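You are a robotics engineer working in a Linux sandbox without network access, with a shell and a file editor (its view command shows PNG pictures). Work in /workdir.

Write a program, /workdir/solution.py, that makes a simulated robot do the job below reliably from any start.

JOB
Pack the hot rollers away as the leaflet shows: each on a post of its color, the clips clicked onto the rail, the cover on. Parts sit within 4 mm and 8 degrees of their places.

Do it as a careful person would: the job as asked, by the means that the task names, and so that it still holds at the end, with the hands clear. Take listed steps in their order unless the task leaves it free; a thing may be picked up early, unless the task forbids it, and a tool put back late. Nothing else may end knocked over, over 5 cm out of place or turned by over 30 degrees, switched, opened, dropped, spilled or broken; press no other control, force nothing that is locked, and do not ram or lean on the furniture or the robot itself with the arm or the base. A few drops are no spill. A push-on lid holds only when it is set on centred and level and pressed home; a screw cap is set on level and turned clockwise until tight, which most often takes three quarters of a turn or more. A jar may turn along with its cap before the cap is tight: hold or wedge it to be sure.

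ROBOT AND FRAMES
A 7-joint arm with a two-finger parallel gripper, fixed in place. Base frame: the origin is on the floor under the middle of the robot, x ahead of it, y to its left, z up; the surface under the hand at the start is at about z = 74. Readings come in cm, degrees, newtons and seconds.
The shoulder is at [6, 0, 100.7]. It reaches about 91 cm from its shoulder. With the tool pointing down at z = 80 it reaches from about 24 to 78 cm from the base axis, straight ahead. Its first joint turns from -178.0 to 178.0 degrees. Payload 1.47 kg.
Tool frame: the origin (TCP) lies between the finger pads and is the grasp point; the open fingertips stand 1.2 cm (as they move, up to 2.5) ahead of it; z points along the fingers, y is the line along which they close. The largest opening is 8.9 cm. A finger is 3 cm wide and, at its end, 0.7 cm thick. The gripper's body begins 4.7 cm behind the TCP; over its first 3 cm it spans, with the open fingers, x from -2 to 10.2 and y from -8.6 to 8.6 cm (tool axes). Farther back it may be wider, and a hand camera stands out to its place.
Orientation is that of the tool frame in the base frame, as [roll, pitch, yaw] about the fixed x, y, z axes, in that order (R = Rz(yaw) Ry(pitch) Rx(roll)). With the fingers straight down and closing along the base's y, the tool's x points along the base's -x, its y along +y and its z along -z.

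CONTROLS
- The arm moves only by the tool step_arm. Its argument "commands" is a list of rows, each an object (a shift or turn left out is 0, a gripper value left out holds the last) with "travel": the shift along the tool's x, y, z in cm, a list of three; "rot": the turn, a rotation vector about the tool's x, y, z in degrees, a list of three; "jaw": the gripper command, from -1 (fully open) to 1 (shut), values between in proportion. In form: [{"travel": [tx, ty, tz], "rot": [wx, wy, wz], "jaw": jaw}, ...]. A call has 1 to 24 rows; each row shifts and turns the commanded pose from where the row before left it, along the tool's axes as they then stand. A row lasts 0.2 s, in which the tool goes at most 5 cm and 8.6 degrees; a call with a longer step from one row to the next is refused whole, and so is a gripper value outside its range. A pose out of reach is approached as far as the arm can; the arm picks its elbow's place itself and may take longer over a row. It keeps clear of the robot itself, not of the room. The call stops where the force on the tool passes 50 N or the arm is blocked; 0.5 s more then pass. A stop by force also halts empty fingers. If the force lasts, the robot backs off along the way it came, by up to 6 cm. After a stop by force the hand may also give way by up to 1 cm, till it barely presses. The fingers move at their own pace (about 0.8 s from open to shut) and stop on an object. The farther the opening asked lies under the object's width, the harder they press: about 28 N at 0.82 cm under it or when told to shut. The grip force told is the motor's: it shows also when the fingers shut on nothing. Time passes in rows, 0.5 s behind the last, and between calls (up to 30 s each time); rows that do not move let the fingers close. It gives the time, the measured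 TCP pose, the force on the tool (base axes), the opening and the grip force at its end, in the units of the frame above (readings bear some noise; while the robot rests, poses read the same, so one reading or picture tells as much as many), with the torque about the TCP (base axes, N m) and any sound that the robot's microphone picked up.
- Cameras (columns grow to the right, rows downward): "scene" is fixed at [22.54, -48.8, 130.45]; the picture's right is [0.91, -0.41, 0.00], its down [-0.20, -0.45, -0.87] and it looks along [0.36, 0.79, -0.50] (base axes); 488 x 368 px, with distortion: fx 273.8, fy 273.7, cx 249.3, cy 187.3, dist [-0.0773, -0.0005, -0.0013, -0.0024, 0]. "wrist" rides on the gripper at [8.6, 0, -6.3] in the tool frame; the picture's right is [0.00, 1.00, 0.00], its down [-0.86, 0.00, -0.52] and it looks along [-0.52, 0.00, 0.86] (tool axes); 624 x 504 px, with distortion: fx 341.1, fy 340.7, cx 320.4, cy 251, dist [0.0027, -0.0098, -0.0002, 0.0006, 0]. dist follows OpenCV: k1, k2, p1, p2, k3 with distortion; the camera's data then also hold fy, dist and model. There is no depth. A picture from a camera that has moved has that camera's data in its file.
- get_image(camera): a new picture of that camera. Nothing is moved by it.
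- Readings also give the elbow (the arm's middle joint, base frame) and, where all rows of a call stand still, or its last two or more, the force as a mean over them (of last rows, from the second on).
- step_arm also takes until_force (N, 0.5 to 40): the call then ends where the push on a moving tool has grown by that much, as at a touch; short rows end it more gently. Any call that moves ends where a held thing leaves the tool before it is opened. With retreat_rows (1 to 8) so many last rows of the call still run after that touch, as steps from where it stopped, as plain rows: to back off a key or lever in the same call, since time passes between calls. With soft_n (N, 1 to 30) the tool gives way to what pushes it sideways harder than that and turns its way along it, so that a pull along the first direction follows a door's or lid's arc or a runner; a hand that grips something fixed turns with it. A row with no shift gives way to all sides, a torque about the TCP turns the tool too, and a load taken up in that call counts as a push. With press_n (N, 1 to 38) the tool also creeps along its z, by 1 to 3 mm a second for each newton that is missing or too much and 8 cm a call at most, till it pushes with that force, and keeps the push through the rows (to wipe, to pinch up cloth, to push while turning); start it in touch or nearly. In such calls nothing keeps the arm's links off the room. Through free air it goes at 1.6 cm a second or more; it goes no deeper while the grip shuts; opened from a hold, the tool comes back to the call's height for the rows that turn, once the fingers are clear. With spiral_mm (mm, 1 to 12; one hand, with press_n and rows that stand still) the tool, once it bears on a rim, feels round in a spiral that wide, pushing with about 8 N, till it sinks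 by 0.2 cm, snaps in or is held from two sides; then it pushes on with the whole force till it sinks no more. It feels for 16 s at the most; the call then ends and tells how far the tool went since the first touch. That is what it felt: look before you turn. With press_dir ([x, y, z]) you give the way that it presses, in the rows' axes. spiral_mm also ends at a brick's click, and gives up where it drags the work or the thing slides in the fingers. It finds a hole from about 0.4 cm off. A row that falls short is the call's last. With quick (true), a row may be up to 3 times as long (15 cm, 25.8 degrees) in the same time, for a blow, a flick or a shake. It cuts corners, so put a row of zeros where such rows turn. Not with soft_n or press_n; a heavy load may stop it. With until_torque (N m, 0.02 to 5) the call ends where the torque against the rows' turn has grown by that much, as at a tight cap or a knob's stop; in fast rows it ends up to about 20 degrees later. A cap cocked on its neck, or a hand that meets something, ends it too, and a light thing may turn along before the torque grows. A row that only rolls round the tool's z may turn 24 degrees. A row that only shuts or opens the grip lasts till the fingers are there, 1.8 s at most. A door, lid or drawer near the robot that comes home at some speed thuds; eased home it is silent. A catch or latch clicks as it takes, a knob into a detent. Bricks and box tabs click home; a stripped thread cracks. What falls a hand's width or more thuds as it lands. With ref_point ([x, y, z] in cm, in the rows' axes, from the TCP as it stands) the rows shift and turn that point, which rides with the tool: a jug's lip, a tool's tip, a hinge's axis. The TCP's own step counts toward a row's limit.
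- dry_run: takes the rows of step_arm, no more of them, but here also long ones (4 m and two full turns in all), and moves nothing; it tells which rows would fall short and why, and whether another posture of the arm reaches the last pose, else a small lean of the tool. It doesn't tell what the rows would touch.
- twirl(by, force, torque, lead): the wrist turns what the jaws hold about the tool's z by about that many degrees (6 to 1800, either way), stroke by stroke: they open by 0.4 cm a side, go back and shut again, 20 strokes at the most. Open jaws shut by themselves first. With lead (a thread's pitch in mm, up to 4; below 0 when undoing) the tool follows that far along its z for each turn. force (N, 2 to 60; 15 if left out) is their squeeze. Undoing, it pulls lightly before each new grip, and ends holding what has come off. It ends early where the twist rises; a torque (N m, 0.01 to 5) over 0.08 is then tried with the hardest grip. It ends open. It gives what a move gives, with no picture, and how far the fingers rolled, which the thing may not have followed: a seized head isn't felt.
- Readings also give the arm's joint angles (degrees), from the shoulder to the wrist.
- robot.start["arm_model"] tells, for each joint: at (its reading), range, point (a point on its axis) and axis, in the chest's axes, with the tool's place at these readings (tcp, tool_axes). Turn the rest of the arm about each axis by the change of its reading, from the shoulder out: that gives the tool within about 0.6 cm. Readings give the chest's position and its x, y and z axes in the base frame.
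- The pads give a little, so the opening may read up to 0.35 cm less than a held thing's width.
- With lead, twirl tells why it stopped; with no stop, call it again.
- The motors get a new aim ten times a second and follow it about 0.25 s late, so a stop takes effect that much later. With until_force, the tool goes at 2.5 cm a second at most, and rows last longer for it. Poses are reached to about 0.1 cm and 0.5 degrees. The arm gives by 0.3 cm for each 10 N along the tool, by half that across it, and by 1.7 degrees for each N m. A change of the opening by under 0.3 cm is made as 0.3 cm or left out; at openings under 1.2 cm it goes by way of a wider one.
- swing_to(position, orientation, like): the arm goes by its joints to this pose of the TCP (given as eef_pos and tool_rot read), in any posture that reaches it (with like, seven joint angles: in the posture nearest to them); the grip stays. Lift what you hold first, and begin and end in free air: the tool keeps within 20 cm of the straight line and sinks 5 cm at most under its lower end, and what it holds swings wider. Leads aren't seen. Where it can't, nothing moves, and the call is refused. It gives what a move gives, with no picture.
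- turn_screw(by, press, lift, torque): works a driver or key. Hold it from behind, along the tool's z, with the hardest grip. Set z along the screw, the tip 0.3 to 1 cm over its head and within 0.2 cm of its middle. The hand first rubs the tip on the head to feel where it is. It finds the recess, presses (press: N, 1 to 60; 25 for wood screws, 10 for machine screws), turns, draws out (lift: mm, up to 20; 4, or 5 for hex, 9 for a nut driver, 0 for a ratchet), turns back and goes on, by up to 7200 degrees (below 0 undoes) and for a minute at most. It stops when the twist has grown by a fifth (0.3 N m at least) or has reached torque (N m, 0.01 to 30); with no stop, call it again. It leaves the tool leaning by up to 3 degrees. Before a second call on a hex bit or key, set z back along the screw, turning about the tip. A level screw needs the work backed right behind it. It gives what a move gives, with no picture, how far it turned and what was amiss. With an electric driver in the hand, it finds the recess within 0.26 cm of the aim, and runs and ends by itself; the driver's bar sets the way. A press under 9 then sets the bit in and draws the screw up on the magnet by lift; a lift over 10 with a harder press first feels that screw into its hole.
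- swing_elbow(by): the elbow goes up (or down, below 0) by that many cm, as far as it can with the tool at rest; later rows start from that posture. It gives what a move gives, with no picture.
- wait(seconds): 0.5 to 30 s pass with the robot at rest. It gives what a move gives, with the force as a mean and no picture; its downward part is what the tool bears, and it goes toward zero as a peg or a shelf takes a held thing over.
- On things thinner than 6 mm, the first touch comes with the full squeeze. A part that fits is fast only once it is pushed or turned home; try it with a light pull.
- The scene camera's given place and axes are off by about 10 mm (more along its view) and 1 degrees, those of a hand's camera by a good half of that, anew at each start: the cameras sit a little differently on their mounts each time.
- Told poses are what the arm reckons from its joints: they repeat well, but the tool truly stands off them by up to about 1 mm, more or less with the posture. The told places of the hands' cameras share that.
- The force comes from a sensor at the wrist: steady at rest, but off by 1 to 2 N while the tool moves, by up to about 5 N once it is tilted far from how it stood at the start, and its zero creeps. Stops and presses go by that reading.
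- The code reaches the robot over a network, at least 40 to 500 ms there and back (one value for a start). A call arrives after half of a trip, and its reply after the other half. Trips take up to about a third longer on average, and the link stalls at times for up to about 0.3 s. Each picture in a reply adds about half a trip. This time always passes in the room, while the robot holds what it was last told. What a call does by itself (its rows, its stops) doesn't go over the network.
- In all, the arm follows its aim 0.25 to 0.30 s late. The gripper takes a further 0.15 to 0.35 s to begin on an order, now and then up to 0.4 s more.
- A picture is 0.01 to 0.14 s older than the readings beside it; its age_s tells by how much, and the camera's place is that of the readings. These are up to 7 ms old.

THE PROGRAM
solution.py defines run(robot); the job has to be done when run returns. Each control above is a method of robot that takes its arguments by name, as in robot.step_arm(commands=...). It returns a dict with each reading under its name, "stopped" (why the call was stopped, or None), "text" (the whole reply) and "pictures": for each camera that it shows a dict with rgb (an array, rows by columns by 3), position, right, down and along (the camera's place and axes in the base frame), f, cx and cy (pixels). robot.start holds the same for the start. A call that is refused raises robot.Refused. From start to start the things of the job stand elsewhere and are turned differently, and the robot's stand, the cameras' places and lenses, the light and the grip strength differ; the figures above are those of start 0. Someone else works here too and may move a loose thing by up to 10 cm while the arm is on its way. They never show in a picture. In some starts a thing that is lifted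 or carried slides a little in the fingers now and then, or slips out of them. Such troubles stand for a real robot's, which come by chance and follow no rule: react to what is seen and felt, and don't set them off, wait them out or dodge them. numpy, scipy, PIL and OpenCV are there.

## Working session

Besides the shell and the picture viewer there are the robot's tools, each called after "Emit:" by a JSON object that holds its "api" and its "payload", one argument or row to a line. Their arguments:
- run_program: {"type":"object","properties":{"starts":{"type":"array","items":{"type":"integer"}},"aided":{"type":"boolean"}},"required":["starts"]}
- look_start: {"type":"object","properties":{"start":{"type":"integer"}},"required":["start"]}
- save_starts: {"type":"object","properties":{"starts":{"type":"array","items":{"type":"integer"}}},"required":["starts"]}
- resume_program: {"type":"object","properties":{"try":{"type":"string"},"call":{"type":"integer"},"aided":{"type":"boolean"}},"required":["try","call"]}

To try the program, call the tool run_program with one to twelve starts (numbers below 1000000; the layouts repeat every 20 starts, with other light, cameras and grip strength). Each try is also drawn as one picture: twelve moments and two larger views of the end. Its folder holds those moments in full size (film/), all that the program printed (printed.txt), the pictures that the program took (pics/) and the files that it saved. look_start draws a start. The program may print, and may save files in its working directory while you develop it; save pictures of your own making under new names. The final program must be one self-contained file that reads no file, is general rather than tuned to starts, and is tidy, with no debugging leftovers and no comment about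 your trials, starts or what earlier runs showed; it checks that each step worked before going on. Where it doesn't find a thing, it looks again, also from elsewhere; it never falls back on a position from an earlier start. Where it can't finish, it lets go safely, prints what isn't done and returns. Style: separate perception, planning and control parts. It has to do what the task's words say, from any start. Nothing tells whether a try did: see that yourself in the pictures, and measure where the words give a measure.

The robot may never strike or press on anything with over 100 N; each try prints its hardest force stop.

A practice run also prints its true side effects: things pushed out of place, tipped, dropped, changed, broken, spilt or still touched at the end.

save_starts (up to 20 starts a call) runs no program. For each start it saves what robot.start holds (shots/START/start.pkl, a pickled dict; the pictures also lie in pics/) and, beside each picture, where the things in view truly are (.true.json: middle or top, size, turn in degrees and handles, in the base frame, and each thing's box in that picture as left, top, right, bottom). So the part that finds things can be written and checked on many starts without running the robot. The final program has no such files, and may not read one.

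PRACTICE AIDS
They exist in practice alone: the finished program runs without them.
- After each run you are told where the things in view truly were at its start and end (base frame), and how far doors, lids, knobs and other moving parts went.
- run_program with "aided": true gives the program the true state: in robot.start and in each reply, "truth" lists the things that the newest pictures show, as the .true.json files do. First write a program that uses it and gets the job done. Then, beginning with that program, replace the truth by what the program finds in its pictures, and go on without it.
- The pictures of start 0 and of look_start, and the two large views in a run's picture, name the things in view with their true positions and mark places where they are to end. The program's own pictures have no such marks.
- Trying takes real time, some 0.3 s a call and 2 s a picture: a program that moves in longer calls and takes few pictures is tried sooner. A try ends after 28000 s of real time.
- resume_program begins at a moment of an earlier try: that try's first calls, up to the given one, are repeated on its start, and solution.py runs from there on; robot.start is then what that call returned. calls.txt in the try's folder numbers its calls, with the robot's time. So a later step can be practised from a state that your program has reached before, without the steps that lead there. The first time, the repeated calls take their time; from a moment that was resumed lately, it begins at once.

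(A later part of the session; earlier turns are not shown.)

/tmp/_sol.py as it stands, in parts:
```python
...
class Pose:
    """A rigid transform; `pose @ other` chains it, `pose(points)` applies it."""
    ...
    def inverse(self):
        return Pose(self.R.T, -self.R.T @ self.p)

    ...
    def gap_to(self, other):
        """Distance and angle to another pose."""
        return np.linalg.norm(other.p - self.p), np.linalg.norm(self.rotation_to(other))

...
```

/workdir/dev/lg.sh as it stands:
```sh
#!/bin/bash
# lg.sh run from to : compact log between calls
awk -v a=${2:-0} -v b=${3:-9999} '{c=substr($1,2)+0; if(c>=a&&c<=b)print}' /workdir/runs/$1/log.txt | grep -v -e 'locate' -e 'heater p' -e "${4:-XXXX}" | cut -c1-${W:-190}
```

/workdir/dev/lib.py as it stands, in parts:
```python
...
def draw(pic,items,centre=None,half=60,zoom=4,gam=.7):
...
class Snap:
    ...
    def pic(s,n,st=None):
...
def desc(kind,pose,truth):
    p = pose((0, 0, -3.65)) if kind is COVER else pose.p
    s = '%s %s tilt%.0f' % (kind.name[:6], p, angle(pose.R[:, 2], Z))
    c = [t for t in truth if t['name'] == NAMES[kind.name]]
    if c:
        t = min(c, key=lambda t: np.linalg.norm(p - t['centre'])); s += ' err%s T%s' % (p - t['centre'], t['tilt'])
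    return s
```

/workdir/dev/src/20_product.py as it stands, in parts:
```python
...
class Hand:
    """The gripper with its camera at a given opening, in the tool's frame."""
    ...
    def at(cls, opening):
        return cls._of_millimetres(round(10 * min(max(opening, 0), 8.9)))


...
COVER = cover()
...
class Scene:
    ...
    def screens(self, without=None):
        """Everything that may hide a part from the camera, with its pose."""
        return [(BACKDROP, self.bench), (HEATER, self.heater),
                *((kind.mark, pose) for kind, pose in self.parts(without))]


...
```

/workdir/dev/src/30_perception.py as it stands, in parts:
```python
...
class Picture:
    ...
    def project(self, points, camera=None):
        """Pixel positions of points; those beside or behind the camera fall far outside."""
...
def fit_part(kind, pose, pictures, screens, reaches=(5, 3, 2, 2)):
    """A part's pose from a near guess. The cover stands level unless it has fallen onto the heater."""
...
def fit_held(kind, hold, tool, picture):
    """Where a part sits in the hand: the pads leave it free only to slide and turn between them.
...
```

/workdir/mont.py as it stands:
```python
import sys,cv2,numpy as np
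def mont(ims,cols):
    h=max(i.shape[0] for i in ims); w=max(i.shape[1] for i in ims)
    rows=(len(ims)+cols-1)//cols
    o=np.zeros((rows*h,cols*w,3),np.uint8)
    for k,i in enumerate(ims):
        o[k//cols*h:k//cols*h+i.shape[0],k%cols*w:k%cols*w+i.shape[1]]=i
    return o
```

Emit:
{"api": "run_program", "payload": {
  "starts": [40,41,43,45,47,49,51,54],
  "aided": true
}}

```text
start 40: the program ran to its end; ended at 557 s after 280 calls; force stops 0; side effects: none; picture: runs/014_start40/film.png
truly, at the start (base frame, cm): large purple roller middle [68.7, 2.6, 78.0], turned -112.0 degrees; large purple roller middle [44.7, 11.6, 78.0], turned -42.0 degrees; medium teal roller middle [59.8, -6.6, 75.4], turned 0.0 degrees; medium teal roller middle [59.7, 13.5, 78.0], turned 49.0 degrees; small pink roller middle [34.9, 9.9, 78.0], turned 155.0 degrees; small pink roller middle [67.4, 12.3, 78.0], turned -179.0 degrees; small pink roller middle [53.1, 17.8, 78.0], turned -150.0 degrees; clear cover middle [47.2, 67.0, 79.8], turned 42.0 degrees; claw clip middle [33.3, 33.3, 75.6], turned -180.0 degrees; claw clip middle [37.5, 30.1, 75.8], turned 20.0 degrees; claw clip middle [49.1, -4.3, 75.4], turned -112.0 degrees; claw clip middle [49.0, 1.0, 75.8], turned -19.0 degrees; claw clip middle [61.7, 4.9, 75.8], turned -108.0 degrees; claw clip middle [32.7, 15.1, 75.3], turned 180.0 degrees; claw clip middle [38.2, 22.9, 75.8], turned 149.0 degrees; roller heater middle [54.0, 36.0, 79.1], turned -90.0 degrees
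truly, at the end (base frame, cm): large purple roller middle [68.7, 2.6, 78.0], turned -112.0 degrees; large purple roller middle [44.7, 11.6, 78.0], turned -42.0 degrees; medium teal roller middle [59.8, -6.6, 75.4], turned 0.0 degrees; medium teal roller middle [59.7, 13.5, 78.0], turned 49.0 degrees; small pink roller middle [34.9, 9.9, 78.0], turned 155.0 degrees; small pink roller middle [67.4, 12.3, 78.0], turned -179.0 degrees; small pink roller middle [53.1, 17.8, 78.0], turned -150.0 degrees; clear cover middle [54.0, 36.2, 83.4], turned -90.0 degrees; claw clip middle [33.3, 33.3, 75.5], turned -180.0 degrees; claw clip middle [37.5, 30.1, 75.8], turned 18.0 degrees; claw clip middle [49.1, -4.3, 75.4], turned -113.0 degrees; claw clip middle [49.0, 1.0, 75.8], turned -20.0 degrees; claw clip middle [61.7, 4.9, 75.8], turned -107.0 degrees; claw clip middle [32.7, 15.1, 75.3], turned -180.0 degrees; claw clip middle [38.2, 22.9, 75.8], turned 149.0 degrees; roller heater middle [54.0, 36.0, 79.1], turned -90.0 degrees
cover: it has slipped out; looking again
The rollers and clips are packed and the cover is on.

start 41: the program ran to its end; ended at 456 s after 242 calls; force stops 0; side effects: none; picture: runs/014_start41/film.png
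truly, at the start (base frame, cm): large purple roller middle [72.8, 3.8, 78.0], turned -121.0 degrees; large purple roller middle [43.9, 12.3, 78.0], turned 85.0 degrees; medium teal roller middle [61.0, 14.9, 78.0], turned -179.0 degrees; medium teal roller middle [65.7, -4.7, 78.0], turned 33.0 degrees; small pink roller middle [40.6, 6.0, 78.0], turned -86.0 degrees; small pink roller middle [59.4, 0.8, 78.0], turned 109.0 degrees; small pink roller middle [55.1, 12.6, 78.0], turned -110.0 degrees; clear cover middle [57.4, 63.8, 79.8], turned 74.0 degrees; claw clip middle [43.7, 28.2, 75.8], turned -157.0 degrees; claw clip middle [46.3, 47.5, 75.8], turned -169.0 degrees; claw clip middle [51.2, -6.1, 75.8], turned -177.0 degrees; claw clip middle [37.8, 30.2, 75.4], turned -138.0 degrees; claw clip middle [43.3, 18.9, 75.8], turned -144.0 degrees; claw clip middle [42.2, -4.6, 75.8], turned 2.0 degrees; claw clip middle [56.0, -7.9, 75.8], turned -81.0 degrees
truly, at the end (base frame, cm): large purple roller middle [72.8, 3.8, 78.0], turned -122.0 degrees; large purple roller middle [43.9, 12.3, 78.0], turned 85.0 degrees; medium teal roller middle [61.0, 14.9, 78.0], turned -179.0 degrees; medium teal roller middle [65.7, -4.7, 78.0], turned 33.0 degrees; small pink roller middle [40.6, 6.0, 78.0], turned -87.0 degrees; small pink roller middle [59.4, 0.8, 78.0], turned 109.0 degrees; small pink roller middle [55.1, 12.6, 78.0], turned -110.0 degrees; clear cover middle [59.2, 31.0, 83.4], turned 89.0 degrees; claw clip middle [43.7, 28.2, 75.8], turned -156.0 degrees; claw clip middle [46.2, 47.4, 75.8], turned -167.0 degrees; claw clip middle [51.2, -6.1, 75.8], turned -176.0 degrees; claw clip middle [37.8, 30.2, 75.4], turned -138.0 degrees; claw clip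 middle [43.3, 18.9, 75.8], turned -143.0 degrees; claw clip middle [42.2, -4.6, 75.8], turned 0.0 degrees; claw clip middle [56.0, -7.9, 75.8], turned -81.0 degrees; roller heater middle [59.1, 30.9, 79.1], turned -90.0 degrees
cover: it has slipped out; looking again
The rollers and clips are packed and the cover is on.

start 43: the program ran to its end; ended at 539 s after 238 calls; force stops 0; side effects: none; picture: runs/014_start43/film.png
truly, at the start (base frame, cm): large purple roller middle [39.0, 42.6, 78.0], turned 160.0 degrees; large purple roller middle [44.0, 8.0, 78.0], turned 64.0 degrees; medium teal roller middle [63.3, 3.5, 75.4], turned 7.0 degrees; medium teal roller middle [64.1, 17.4, 78.0], turned 79.0 degrees; small pink roller middle [49.3, 7.4, 78.0], turned -12.0 degrees; small pink roller middle [70.6, 21.1, 78.0], turned -10.0 degrees; small pink roller middle [66.8, 9.1, 78.0], turned 32.0 degrees; clear cover middle [42.0, 70.6, 79.8], turned -92.0 degrees; claw clip middle [36.7, 49.8, 75.8], turned 150.0 degrees; claw clip middle [36.1, 31.4, 75.8], turned 166.0 degrees; claw clip middle [54.9, 11.7, 75.8], turned -74.0 degrees; claw clip middle [44.7, 31.4, 75.8], turned 34.0 degrees; claw clip middle [57.0, 23.8, 75.8], turned -153.0 degrees; claw clip middle [34.9, 11.8, 75.8], turned 121.0 degrees; claw clip middle [37.6, 36.1, 75.8], turned -92.0 degrees; roller heater middle [54.0, 46.0, 79.1], turned -90.0 degrees
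truly, at the end (base frame, cm): large purple roller middle [39.0, 42.6, 78.0], turned 160.0 degrees; large purple roller middle [44.0, 8.0, 78.0], turned 64.0 degrees; medium teal roller middle [63.3, 3.5, 75.4], turned 7.0 degrees; medium teal roller middle [64.1, 17.4, 78.0], turned 79.0 degrees; small pink roller middle [49.3, 7.4, 78.0], turned -12.0 degrees; small pink roller middle [70.6, 21.1, 78.0], turned -10.0 degrees; small pink roller middle [66.8, 9.1, 78.0], turned 32.0 degrees; clear cover middle [53.9, 46.1, 83.4], turned -90.0 degrees; claw clip middle [36.7, 49.8, 75.8], turned 151.0 degrees; claw clip middle [36.1, 31.4, 75.8], turned 167.0 degrees; claw clip middle [54.9, 11.7, 75.8], turned -73.0 degrees; claw clip middle [44.7, 31.4, 75.8], turned 32.0 degrees; claw clip middle [56.5, 20.5, 75.8], turned 129.0 degrees; claw clip middle [34.9, 11.8, 75.8], turned 121.0 degrees; claw clip middle [37.6, 36.1, 75.8], turned -91.0 degrees; roller heater middle [54.0, 46.0, 79.1], turned -90.0 degrees
cover: it has slipped out; looking again
The rollers and clips are packed and the cover is on.

start 45: the program ran to its end; ended at 415 s after 236 calls; force stops 0; side effects: none; picture: runs/014_start45/film.png
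truly, at the start (base frame, cm): large purple roller middle [54.4, 54.5, 78.0], turned -152.0 degrees; large purple roller middle [37.1, 51.5, 78.0], turned -163.0 degrees; medium teal roller middle [42.0, 29.8, 78.0], turned -36.0 degrees; medium teal roller middle [13.9, 29.6, 78.0], turned 146.0 degrees; small pink roller middle [55.0, 43.5, 78.0], turned -150.0 degrees; small pink roller middle [35.7, 44.5, 78.0], turned -82.0 degrees; small pink roller middle [49.5, 41.1, 78.0], turned -122.0 degrees; clear cover middle [-11.2, 44.2, 79.8], turned -10.0 degrees; claw clip middle [24.0, 32.7, 75.8], turned 137.0 degrees; claw clip middle [46.9, 52.0, 75.8], turned -61.0 degrees; claw clip middle [42.7, 40.8, 75.8], turned -34.0 degrees; claw clip middle [29.1, 30.3, 75.8], turned 52.0 degrees; claw clip middle [33.1, 30.9, 75.8], turned 84.0 degrees; claw clip middle [49.7, 35.8, 75.8], turned -176.0 degrees; claw clip middle [52.7, 61.8, 75.8], turned -38.0 degrees
truly, at the end (base frame, cm): large purple roller middle [54.4, 54.5, 78.0], turned -152.0 degrees; large purple roller middle [37.1, 51.5, 78.0], turned -163.0 degrees; medium teal roller middle [42.0, 29.8, 78.0], turned -36.0 degrees; medium teal roller middle [13.9, 29.6, 78.0], turned 146.0 degrees; small pink roller middle [55.0, 43.5, 78.0], turned -150.0 degrees; small pink roller middle [35.7, 44.5, 78.0], turned -82.0 degrees; small pink roller middle [49.5, 41.1, 78.0], turned -122.0 degrees; clear cover middle [18.9, 49.0, 83.4], turned 0.0 degrees; claw clip middle [24.0, 32.7, 75.8], turned 136.0 degrees; claw clip middle [46.9, 52.0, 75.8], turned -60.0 degrees; claw clip middle [42.7, 40.8, 75.8], turned -33.0 degrees; claw clip middle [29.1, 30.3, 75.8], turned 51.0 degrees; claw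 clip middle [33.1, 30.9, 75.8], turned 83.0 degrees; claw clip middle [49.7, 35.8, 75.8], turned -176.0 degrees; claw clip middle [52.7, 61.8, 75.8], turned -37.0 degrees; roller heater middle [19.0, 49.0, 79.1], turned 0.0 degrees
cover: it has slipped out; looking again
The rollers and clips are packed and the cover is on.

start 47: the program ran to its end; ended at 429 s after 232 calls; force stops 0; side effects: none; picture: runs/014_start47/film.png
truly, at the start (base frame, cm): large purple roller middle [50.4, 29.2, 78.0], turned -62.0 degrees; large purple roller middle [41.2, 24.6, 78.0], turned 50.0 degrees; medium teal roller middle [51.9, 9.2, 78.0], turned -69.0 degrees; medium teal roller middle [38.4, 10.0, 78.0], turned 6.0 degrees; small pink roller middle [65.8, 17.3, 77.1], turned 72.0 degrees; small pink roller middle [63.6, 21.4, 78.0], turned 155.0 degrees; small pink roller middle [67.9, 26.7, 78.0], turned 162.0 degrees; clear cover middle [7.6, 56.6, 79.8], turned 62.0 degrees; claw clip middle [32.9, 16.9, 75.8], turned 91.0 degrees; claw clip middle [54.5, 15.5, 75.8], turned -33.0 degrees; claw clip middle [44.8, 21.4, 75.8], turned -24.0 degrees; claw clip middle [26.4, 24.5, 75.8], turned -90.0 degrees; claw clip middle [65.3, 34.5, 75.8], turned -35.0 degrees; claw clip middle [18.8, 36.1, 75.8], turned -64.0 degrees; claw clip middle [46.6, 26.4, 75.8], turned 35.0 degrees; roller heater middle [33.9, 42.4, 79.1], turned -45.0 degrees
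truly, at the end (base frame, cm): large purple roller middle [50.4, 29.2, 78.0], turned -62.0 degrees; medium teal roller middle [51.9, 9.2, 78.0], turned -69.0 degrees; medium teal roller middle [38.4, 10.0, 78.0], turned 6.0 degrees; small pink roller middle [65.8, 17.3, 77.1], turned 72.0 degrees; small pink roller middle [63.6, 21.4, 78.0], turned 155.0 degrees; small pink roller middle [67.9, 26.7, 78.0], turned 162.0 degrees; clear cover middle [34.0, 42.4, 83.4], turned -45.0 degrees; claw clip middle [54.5, 15.5, 75.8], turned -32.0 degrees; claw clip middle [44.8, 21.4, 75.8], turned -23.0 degrees; claw clip middle [65.3, 34.5, 75.8], turned -34.0 degrees; claw clip middle [18.8, 36.1, 75.8], turned -62.0 degrees; claw clip middle [46.6, 26.4, 75.8], turned 34.0 degrees; roller heater middle [33.9, 42.4, 79.1], turned -45.0 degrees; beige work board middle [38.2, 46.7, 74.4], turned -45.0 degrees; leaflet middle [49.1, 57.5, 88.2], turned -45.0 degrees
cover: it has slipped out; looking again
The rollers and clips are packed and the cover is on.

start 49: the program ran to its end; ended at 487 s after 241 calls; force stops 0; side effects: none; picture: runs/014_start49/film.png
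truly, at the start (base frame, cm): large purple roller middle [55.4, 50.2, 78.0], turned -133.0 degrees; large purple roller middle [43.3, 43.1, 78.0], turned -17.0 degrees; medium teal roller middle [43.4, 64.3, 78.0], turned 25.0 degrees; medium teal roller middle [48.7, 61.7, 78.0], turned -13.0 degrees; small pink roller middle [55.1, 43.9, 78.0], turned 105.0 degrees; small pink roller middle [34.9, 54.8, 78.0], turned -23.0 degrees; small pink roller middle [27.9, 34.9, 78.0], turned 14.0 degrees; clear cover middle [-10.1, 46.3, 79.8], turned 78.0 degrees; claw clip middle [16.9, 35.6, 75.8], turned 167.0 degrees; claw clip middle [42.5, 50.3, 75.8], turned 134.0 degrees; claw clip middle [46.9, 38.3, 75.8], turned 123.0 degrees; claw clip middle [50.7, 27.5, 75.2], turned -90.0 degrees; claw clip middle [44.2, 58.7, 75.8], turned -126.0 degrees; claw clip middle [55.6, 39.7, 75.8], turned -46.0 degrees; claw clip middle [30.9, 30.9, 75.8], turned 104.0 degrees; roller heater middle [19.0, 49.0, 79.1], turned 0.0 degrees
truly, at the end (base frame, cm): large purple roller middle [55.4, 50.2, 78.0], turned -133.0 degrees; large purple roller middle [43.3, 43.1, 78.0], turned -17.0 degrees; medium teal roller middle [43.4, 64.3, 78.0], turned 25.0 degrees; medium teal roller middle [48.7, 61.7, 78.0], turned -13.0 degrees; small pink roller middle [55.1, 43.9, 78.0], turned 105.0 degrees; small pink roller middle [34.9, 54.8, 78.0], turned -23.0 degrees; small pink roller middle [27.9, 34.9, 78.0], turned 14.0 degrees; clear cover middle [19.0, 49.0, 83.4], turned 0.0 degrees; claw clip middle [16.9, 35.6, 75.8], turned 166.0 degrees; claw clip middle [42.5, 50.3, 75.8], turned 132.0 degrees; claw clip middle [46.9, 38.3, 75.8], turned 121.0 degrees; claw clip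 middle [50.7, 27.5, 75.2], turned -90.0 degrees; claw clip middle [44.2, 58.7, 75.8], turned -125.0 degrees; claw clip middle [55.6, 39.7, 75.8], turned -44.0 degrees; claw clip middle [30.9, 30.9, 75.8], turned 102.0 degrees; roller heater middle [19.0, 49.0, 79.1], turned 0.0 degrees
cover: it has slipped out; looking again
The rollers and clips are packed and the cover is on.

start 51: the program ran to its end; ended at 428 s after 233 calls; force stops 0; side effects: none; picture: runs/014_start51/film.png
truly, at the start (base frame, cm): large purple roller middle [11.6, 52.2, 78.0], turned -51.0 degrees; large purple roller middle [50.1, 30.4, 78.0], turned 64.0 degrees; medium teal roller middle [31.6, 24.0, 78.0], turned -17.0 degrees; medium teal roller middle [46.5, 26.1, 78.0], turned -19.0 degrees; small pink roller middle [40.2, 21.2, 78.0], turned -30.0 degrees; small pink roller middle [45.0, 40.9, 78.0], turned 118.0 degrees; small pink roller middle [58.3, 41.4, 78.0], turned -43.0 degrees; clear cover middle [2.8, 72.1, 79.8], turned -121.0 degrees; claw clip middle [30.3, 31.3, 75.8], turned -173.0 degrees; claw clip middle [46.6, 45.0, 75.8], turned 24.0 degrees; claw clip middle [57.4, 28.8, 75.1], turned -77.0 degrees; claw clip middle [55.6, 38.3, 75.8], turned 133.0 degrees; claw clip middle [37.8, 35.6, 75.8], turned -104.0 degrees; claw clip middle [31.0, 40.0, 75.8], turned 149.0 degrees; claw clip middle [35.8, 42.9, 75.8], turned -159.0 degrees
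truly, at the end (base frame, cm): large purple roller middle [11.6, 52.2, 78.0], turned -51.0 degrees; medium teal roller middle [31.6, 24.0, 78.0], turned -17.0 degrees; medium teal roller middle [46.5, 26.1, 78.0], turned -19.0 degrees; small pink roller middle [40.2, 21.2, 78.0], turned -30.0 degrees; small pink roller middle [58.3, 41.4, 78.0], turned -43.0 degrees; clear cover middle [26.9, 56.7, 83.4], turned 135.0 degrees; claw clip middle [30.3, 31.3, 75.8], turned -172.0 degrees; claw clip middle [46.6, 45.0, 75.8], turned 23.0 degrees; claw clip middle [37.8, 35.6, 75.8], turned -103.0 degrees; claw clip middle [31.3, 40.6, 75.8], turned 135.0 degrees; claw clip middle [35.8, 42.9, 75.8], turned -158.0 degrees; roller heater middle [26.8, 56.6, 79.1], turned -45.0 degrees; beige work board middle [31.1, 60.8, 74.4], turned -45.0 degrees; leaflet middle [42.0, 71.7, 88.2], turned -45.0 degrees
cover: it has slipped out; looking again
The rollers and clips are packed and the cover is on.

start 54: the program ran to its end; ended at 560 s after 315 calls; force stops 0; side effects: none; picture: runs/014_start54/film.png
truly, at the start (base frame, cm): large purple roller middle [65.3, 9.9, 78.0], turned -179.0 degrees; large purple roller middle [59.3, 11.4, 78.0], turned 46.0 degrees; medium teal roller middle [42.5, 29.3, 78.0], turned -41.0 degrees; medium teal roller middle [38.7, 43.4, 78.0], turned -179.0 degrees; small pink roller middle [54.4, 20.9, 78.0], turned 12.0 degrees; small pink roller middle [45.9, 9.2, 78.0], turned -147.0 degrees; small pink roller middle [35.6, 20.3, 78.0], turned 34.0 degrees; clear cover middle [45.4, 77.3, 79.8], turned -49.0 degrees; claw clip middle [41.4, 48.2, 75.8], turned 17.0 degrees; claw clip middle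 [36.7, 9.8, 75.8], turned -20.0 degrees; claw clip middle [41.4, 54.5, 75.8], turned -162.0 degrees; claw clip middle [52.2, 31.7, 75.8], turned 120.0 degrees; claw clip middle [70.6, 14.0, 75.8], turned -78.0 degrees; claw clip middle [66.0, 17.9, 75.8], turned -63.0 degrees; claw clip middle [39.3, 14.5, 75.8], turned -24.0 degrees
truly, at the end (base frame, cm): large purple roller middle [65.3, 9.9, 78.0], turned -179.0 degrees; large purple roller middle [59.3, 11.4, 78.0], turned 46.0 degrees; medium teal roller middle [42.5, 29.3, 78.0], turned -41.0 degrees; medium teal roller middle [38.7, 43.4, 78.0], turned -179.0 degrees; small pink roller middle [54.4, 20.9, 78.0], turned 12.0 degrees; small pink roller middle [45.9, 9.2, 78.0], turned -147.0 degrees; small pink roller middle [35.6, 20.3, 78.0], turned 34.0 degrees; clear cover middle [42.4, 76.5, 79.8], turned -40.0 degrees; claw clip middle [41.4, 48.2, 75.8], turned 17.0 degrees; claw clip middle [36.7, 9.8, 75.8], turned -21.0 degrees; claw clip middle [41.4, 54.5, 75.8], turned -162.0 degrees; claw clip middle [52.2, 31.7, 75.8], turned 120.0 degrees; claw clip middle [70.6, 14.0, 75.8], turned -78.0 degrees; claw clip middle [66.0, 17.9, 75.8], turned -63.0 degrees; claw clip middle [39.3, 14.5, 75.8], turned -24.0 degrees; roller heater middle [54.0, 46.0, 79.1], turned -90.0 degrees
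cover: it is no longer where it was; looking again
cover: it has slipped out; looking again
cover: it is no longer where it was; looking again
Stopped: too many attempts at a cover. Not packed: 2 x purple roller, 2 x teal roller, 3 x pink roller, 7 x clip, 1 x cover.
```

```bash
cd /workdir; for s in 40 41 43 45 47 49 51; do echo -n "$s: "; grep -e 'seated' -e DROP -e 'ROUND' -e 'step_arm 15' runs/014_start$s/log.txt | awk '/seated True/{printf "T "} /seated False/{printf "f "} /DROP/{printf "DROP "} /step_arm 15/{printf ($0~/stopped/)?"J!":"j"}'; echo; done; grep -h -A1 'step_arm 15' runs/014_start4[01]/log.txt | cut -c1-120|head -20; for s in 40 43; do grep -A14 DROP runs/014_start$s/log.txt | grep -v 'heater p' | cut -c1-170; done; dev/lg.sh 014_start54 30 200 'step_arm  '| grep -v '  new' | head -50
```

```text
40: jf f jT T T DROP jT T jT 
41: jT T jT DROP jT T jT 
43: T T jT DROP T T T 
45: jT T jT DROP T T T 
47: T jT T DROP jT T T 
49: T T T DROP T T T 
51: T jT jT DROP T jT jT 
[62 121s]     step_arm 15 [54.11 37.34 89.95] F [ 1.6 -3.   2.9] w 1.6   
[63 122s]     step_arm 6 [54.08 37.34 89.95] F [ 0.8 -2.  -0.8] w 1.6 stopped in row 4:  
--
[98 193s]     step_arm 15 [54.   36.2  88.58] F [ 0.2  0.  -2.1] w 1.6   
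[99 195s]     step_arm 6 [54.07 36.16 88.55] F [ 0.2  0.  -1.2] w 1.6 stopped in row 6:  
--
[211 418s]     step_arm 15 [54.13 35.86 88.79] F [2.3 4.7 1.3] w 1.6   
[212 420s]     step_arm 6 [54.13 35.83 88.81] F [ 1.8  3.1 -0.5] w 1.6 stopped in row 5:  
--
[269 537s]     step_arm 15 [54.11 36.27 88.65] F [ 0.7 -1.1 -2. ] w 1.6   
[270 538s]     step_arm 6 [53.97 36.26 88.57] F [ 0.3 -0.6 -2.3] w 1.6 stopped in row 5:  
--
[57 113s]     step_arm 15 [59.05 30.32 89.04] F [-0.1 -0.3 -1.8] w 1.6   
[58 115s]     step_arm 6 [59.05 30.34 88.94] F [-0.4 -0.8 -1.3] w 1.6 stopped in row 6:  
--
[115 221s]     step_arm 15 [59.2  31.08 88.66] F [-0.2  0.  -2.2] w 1.6   
[116 223s]     step_arm 6 [59.14 31.06 88.51] F [-0.6  0.2 -1. ] w 1.6 stopped in row 5:  
--
[172 326s]     step_arm 15 [59.09 30.82 88.71] F [-0.4 -0.3 -1.7] w 1.6   
[173 327s]     step_arm 6 [59.05 30.8  88.6 ] F [-1.2 -0.1 -0.7] w 1.6 stopped in row 6:  
[180 356s] DROP [ 2.6 -5.4  0. ]
[183 361s]     step_arm  [48.69 33.43 94.55] F [ 0.  -0.1  0.2] w 3.95   
[184 363s]     step_arm  [48.68 33.44 94.55] F [0.  0.  0.3] w 0.0   
[184 363s] LET GO <run_path>.Mishap: it has slipped out
[185 365s]     step_arm  [48.68 33.44 94.55] F [0.1 0.  0.2] w 8.88   
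[192 376s]         locate ('0.20 n254', 'cover [47.52 33.67 79.65] tilt0 err[ 0.12  0.17 -3.85] T17') 0.1s
[192 376s]         locate ('0.96 n257', 'cover [47.48 33.57 83.51] tilt17 err[0.08 0.07 0.01] T17') 0.5s
[192 376s]         locate ('0.32 n474', 'clip [35.93 24.18 83.39] tilt123 err[-2.27  1.28  7.59] T90') 0.3s
[192 376s]         locate ('0.44 n328', 'clip [35.72 21.66 82.38] tilt114 err[-2.48 -1.24  6.58] T90') 0.2s
[192 376s]         locate ('0.26 n506', 'clip [36.16 25.6  84.02] tilt86 err[-2.04  2.7   8.22] T90') 0.3s
[192 376s] r030 scan 1.5s loose [2, 2, 3, 5, 1] gone ['clip [37.5  30.17 75.83] tilt91 err[-0.    0.07  0.03] T90']
[192 376s]       new cover [47.48 33.57 83.49] tilt17 err[ 0.08  0.07 -0.01] T17
[192 376s] inspect False cover [48.65 33.42 79.82] tilt0 err[ 1.25 -0.08 -3.68] T17
[199 389s]         locate ('0.97 n255', 'cover [47.55 33.56 83.53] tilt18 err[0.15 0.06 0.03] T17') 0.4s
[199 389s]         locate ('0.24 n466', 'clip [38.15 27.2  83.64] tilt87 err[ 0.65 -2.9   7.84] T90') 0.3s
[141 318s] DROP [ 9.16 -0.58  0.  ]
[144 324s]     step_arm  [53.48 36.78 94.61] F [ 0.4 -0.4  0. ] w 3.97   
[145 326s]     step_arm  [53.47 36.78 94.69] F [ 0.2 -0.2 -0.1] w 0.0   
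[145 326s] LET GO <run_path>.Mishap: it has slipped out
[146 328s]     step_arm  [53.47 36.78 94.69] F [ 0.3 -0.2 -0.1] w 8.87   
[152 336s]         locate ('0.14 n248', 'cover [54.05 36.04 79.52] tilt0 err[-2.35  2.14 -3.18] T13') 0.1s
[152 336s]         locate ('0.96 n254', 'cover [56.36 33.82 82.64] tilt13 err[-0.04 -0.08 -0.06] T13') 0.5s
[152 336s]         locate ('0.43 n233', 'clip [65.55 39.43 86.36] tilt104 err[ 9.05 18.93 10.56] T90') 0.2s
[152 336s]         locate ('0.47 n332', 'clip [66.57 39.54 84.76] tilt91 err[10.07 19.04  8.96] T90') 0.2s
[152 336s]         locate ('0.31 n539', 'clip [40.7  46.56 80.5 ] tilt85 err[ 4.   -3.24  4.7 ] T90') 0.4s
[152 336s]         locate ('0.25 n476', 'clip [40.98 46.78 78.55] tilt115 err[ 4.28 -3.02  2.75] T90') 0.4s
[152 336s]         locate ('0.48 n282', 'clip [66.02 40.52 85.32] tilt43 err[ 9.52 20.02  9.52] T90') 0.2s
[152 336s]         locate ('0.34 n253', 'clip [39.45 48.61 79.35] tilt52 err[ 2.75 -1.19  3.55] T90') 0.3s
[152 336s]         locate ('0.29 n462', 'clip [43.7  30.85 75.66] tilt11 err[-1.   -0.55 -0.14] T90') 0.3s
[152 336s] r022 scan 2.8s loose [2, 2, 3, 6, 1] gone ['clip [44.66 31.36 75.86] tilt89 err[-0.04 -0.04  0.06] T90']
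[37 53s] refine [0.28 0.63 0.96] [-0.07 -0.25 -0.21] [53.95 45.93 74.91] -89.88
[37 53s] r002 scan 13.9s loose [2, 2, 3, 7, 1] gone []
[43 75s] r003 scan 0.2s loose [2, 2, 3, 7, 1] gone []
[43 75s] inspect True cover [45.34 77.14 79.85] tilt0 err[-0.06 -0.16  0.05] T0
[43 75s] r004 transfer 0.2s ('aim', 1, 'w', 6.8, 'lean', 50, 'tilt', 50, 'open', 8.8, array([ 66.,  64.,   0.,  45., -41.,  30.,  54.]))
[43 75s] r005 pick [44.8  76.69 84.91]
[46 82s]     step_arm 6 [44.82 76.63 84.96] F [0.9 0.7 0.4] w 8.87   
[51 88s] r006 held p22 0.98 n70 moved [-0.01  0.01 -0.01] [ 0.01  0.   -0.01] cover [42.28 76.31 87.35] tilt0 err[-0.12 -0.09  0.05] T0 0.0s
[51 88s] set down cover [42.28 76.3  79.81] tilt0 err[-0.12 -0.1  -7.49] T0 target [41.68 75.97 84.93] tilt 50
[52 94s]     step_arm 4 [41.62 75.93 85.43] F [ 0.7  0.5 -2.2] w 7.0   
[53 96s]     step_arm 4 [41.63 75.92 84.96] F [0.2 0.1 0.2] w 7.0 stopped in row 10  
[62 109s] r007 scan 0.1s loose [2, 2, 3, 7, 1] gone []
[62 109s] inspect True cover [42.35 76.22 79.83] tilt0 err[-0.05 -0.18  0.03] T0
[62 109s] r008 transfer 0.1s ('aim', 1, 'w', 6.8, 'lean', 45, 'tilt', 45, 'open', 8.8, array([ 70.,  65.,   0.,  40., -40.,  45.,  61.]))
[62 109s] r009 pick [41.8  75.89 84.93]
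[66 116s]     step_arm 6 [41.76 75.88 84.94] F [0.5 0.9 0. ] w 8.84   
[70 121s] r010 held p27 0.98 n69 moved [-0.    0.01  0.  ] [-0.01 -0.    0.  ] cover [42.28 76.33 87.36] tilt0 err[-0.12 -0.07  0.16] T1 0.0s
[70 121s] set down cover [42.28 76.3  79.81] tilt0 err[-0.12 -0.1  -7.39] T1 target [41.72 75.98 84.9 ] tilt 45
[71 126s]     step_arm 4 [41.69 75.85 85.52] F [ 1.2  0.1 -2.3] w 7.0   
[72 128s]     step_arm 4 [41.62 76.02 84.97] F [ 0.6  0.7 -0.7] w 7.0 stopped in row 10  
[81 141s] r011 scan 0.1s loose [2, 2, 3, 7, 1] gone []
[81 141s] inspect True cover [42.25 76.33 79.83] tilt0 err[-0.05 -0.17  0.03] T0
[81 141s] r012 transfer 0.1s ('aim', 1, 'w', 6.8, 'lean', 45, 'tilt', 45, 'open', 8.8, array([ 70.,  66.,   0.,  39., -39.,  46.,  61.]))
[81 141s] r013 pick [41.7  76.01 84.94]
[85 148s]     step_arm 6 [41.55 76.15 84.91] F [0.7 0.8 0.3] w 8.84   
[89 153s] r014 held p32 0.99 n69 moved [0.07 0.02 0.07] [-0.01 -0.    0.  ] cover [42.41 76.31 87.35] tilt0 err[-0.09 -0.09  0.05] T0 0.0s
[89 153s] set down cover [42.28 76.3  79.81] tilt0 err[-0.22 -0.1  -7.49] T0 target [41.62 75.94 84.85] tilt 45
[90 158s]     step_arm 4 [41.56 75.8  85.41] F [ 0.8  0.9 -2.3] w 7.0   
[91 160s]     step_arm 4 [41.55 76.03 84.99] F [ 0.4 -0.2  0.2] w 7.0 stopped in row 9:  
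[101 174s] r015 scan 5.2s loose [2, 2, 3, 7, 1] gone []
[107 189s] r016 scan 0.1s loose [2, 2, 3, 7, 1] gone []
[107 189s] inspect True cover [42.2  76.28 79.83] tilt0 err[-0.1  -0.22  0.03] T0
[107 189s] r017 transfer 0.1s ('aim', 1, 'w', 6.8, 'lean', 45, 'tilt', 45, 'open', 8.8, array([  70.,   66.,    0.,   39.,  -39.,   46., -119.]))
[107 189s] r018 pick [41.65 75.97 84.93]
[110 195s]     step_arm 6 [41.79 75.99 84.9 ] F [ 0.7  0.9 -0.1] w 8.84   
[114 200s] r019 held p40 0.94 n86 moved [-0.13 -0.01  0.33] [ 0.01 12.   -0.  ] cover [41.9  76.05 87.23] tilt12 err[-0.5  -0.35 -0.07] T0 0.2s
[116 202s] r020 held p41 0.91 n85 moved [ 0.  0. -0.] [ 0.  0. -0.] cover [42.27 76.28 87.37] tilt0 err[-0.43 -0.32 -0.13] T11 0.0s
[116 202s] set down cover [42.28 76.3  79.81] tilt0 err[-0.42 -0.3  -7.69] T11 target [41.29 75.74 84.83] tilt 57
[117 206s]     step_arm 4 [41.34 75.74 86.32] F [ 1.7  0.7 -0.5] w 7.0 stopped in row 20  
[127 220s] r021 scan 4.7s loose [2, 2, 3, 7, 1] gone []
[133 235s] r022 scan 0.1s loose [2, 2, 3, 7, 1] gone []
[133 235s] inspect True cover [43.02 76.71 79.83] tilt0 err[-0.08 -0.19  0.03] T0
[133 235s] r023 transfer 0.1s ('aim', 1, 'w', 6.8, 'lean', 50, 'tilt', 50, 'open', 8.8, array([  70.,   64.,    0.,   43.,  -48.,   41., -113.]))
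[133 235s] r024 pick [42.43 76.35 84.9 ]
[136 238s] LET GO <run_path>.Mishap: it is no longer where it was
[143 249s] r025 scan 4.7s loose [2, 2, 3, 7, 1] gone []
[149 263s] r026 scan 0.1s loose [2, 2, 3, 7, 1] gone []
[149 263s] inspect True cover [43.03 76.72 79.83] tilt0 err[-0.07 -0.18  0.03] T0
[149 263s] r027 transfer 0.1s ('aim', 1, 'w', 6.8, 'lean', 50, 'tilt', 50, 'open', 8.8, array([  70.,   64.,    0.,   42.,  -47.,   41., -113.]))
[149 263s] r028 pick [42.45 76.37 84.9 ]
```

```bash
cd /workdir; cat > /tmp/a.py <<'E'
exec(open('/workdir/dev/lib.py').read())
ims=[]
for run,r in (('014_start54','r024'),('014_start54','r028'),('014_start54','r018')):
    s=Snap(run,r); t=s.scene.loose[s.d['thing']]; n=s.pics[-1].n+1
    p=s.pic(n); tool=p.told@(s.tool.inverse()@s.pics[-1].told).inverse()
    p.hand=[(Hand.at(8.8).front,tool)]
    f=fit_part(t.kind,t.pose,[p],s.scene.screens(without=t)); print(run,f.score,f.count,desc(t.kind,t.pose,p.truth),desc(t.kind,f.pose,p.truth),p.project(np.array([t.pose.p,f.pose.p])))
    ims.append(draw(p,[(t.kind.mark,t.pose,True)],centre=t.pose.p,half=130,zoom=2))
cv2.imwrite('/tmp/ph.png',np.hstack(ims))
s=Snap('014_start54','r019'); hold=Pose(*s.d['hold'])
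_fe=fit_edges
def fit_edges(marks,pose,*a,**k):
    f=_fe(marks,pose,*a,**k); h=s.tool.inverse()@f.pose; print(round(f.score,2),f.count,h.p-hold.p,hold.gap_to(h)[1].round(1)); return f
fit_held(COVER,hold,s.tool,s.pics[0])
E
python3 /tmp/a.py | sort -r | head -24; dev/lg.sh 014_start54 107 114 | cut -c1-150
```

```text
014_start54 0.9959899348043956 86 cover [42.2  76.28 79.83] tilt0 err[-0.1  -0.22  0.03] T0 cover [42.01 76.26 79.83] tilt0 err[-0.29 -0.24  0.03] T0 [[313.77 106.32]
014_start54 0.9951840774189015 86 cover [43.03 76.72 79.83] tilt0 err[-0.07 -0.18  0.03] T0 cover [42.85 76.69 79.81] tilt0 err[-0.25 -0.21  0.01] T0 [[315.23  94.59]
014_start54 0.9950985084175177 86 cover [43.02 76.71 79.83] tilt0 err[-0.08 -0.19  0.03] T0 cover [42.82 76.7  79.81] tilt0 err[-0.28 -0.2   0.01] T0 [[312.28  91.61]
0.76 86 [-0.12 -0.01  0.33] 12.0
0.71 87 [ 0.1 -0.   0.1] 12.0
0.51 87 [ 0.27  0.01 -0.15] 12.0
0.47 86 [-0.29  0.    0.6 ] 12.0
0.44 80 [ 0.03 -0.   -0.02] 0.0
0.44 80 [ 0.03 -0.   -0.02] 0.0
0.44 78 [-0.39  0.    0.49] 0.0
0.37 85 [-0.7  0.   0.6] 12.0
0.33 88 [ 0.66 -0.   -0.56] 12.0
0.32 85 [-0.69 -0.    1.1 ] 12.0
0.3 77 [-0.4 -0.   1. ] 0.0
0.29 80 [ 0.4 -0.  -0.4] 0.0
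0.27 78 [0.37 0.01 0.02] 0.0
0.18 79 [-0.   0.   0.5] 0.0
0.16 77 [ 0.68 -0.    0.83] 12.0
0.15 77 [0.66 0.   0.34] 12.0
0.14 87 [ 0.1   0.   -0.29] 12.0
0.14 84 [ 0.27 -0.    0.33] 12.0
0.14 80 [-0.01  0.01 -0.39] 0.0
0.14 77 [ 0.41 -0.    0.49] 0.0
0.13 87 [ 0.66 -0.   -0.16] 12.0
[107 189s] r016 scan 0.1s loose [2, 2, 3, 7, 1] gone []
[107 189s] inspect True cover [42.2  76.28 79.83] tilt0 err[-0.1  -0.22  0.03] T0
[107 189s] r017 transfer 0.1s ('aim', 1, 'w', 6.8, 'lean', 45, 'tilt', 45, 'open', 8.8, array([  70.,   66.,    0.,   39.,  -39.,   46., -119.]))
[107 189s] r018 pick [41.65 75.97 84.93]
[110 195s]     step_arm 6 [41.79 75.99 84.9 ] F [ 0.7  0.9 -0.1] w 8.84   
[111 197s]     step_arm  [41.75 76.01 84.88] F [ 0.4  0.1 -0.3] w 7.0   
[114 200s] r019 held p40 0.94 n86 moved [-0.13 -0.01  0.33] [ 0.01 12.   -0.  ] cover [41.9  76.05 87.23] tilt12 err[-0.5  -0.35 -0.07] T0 0.2s
```

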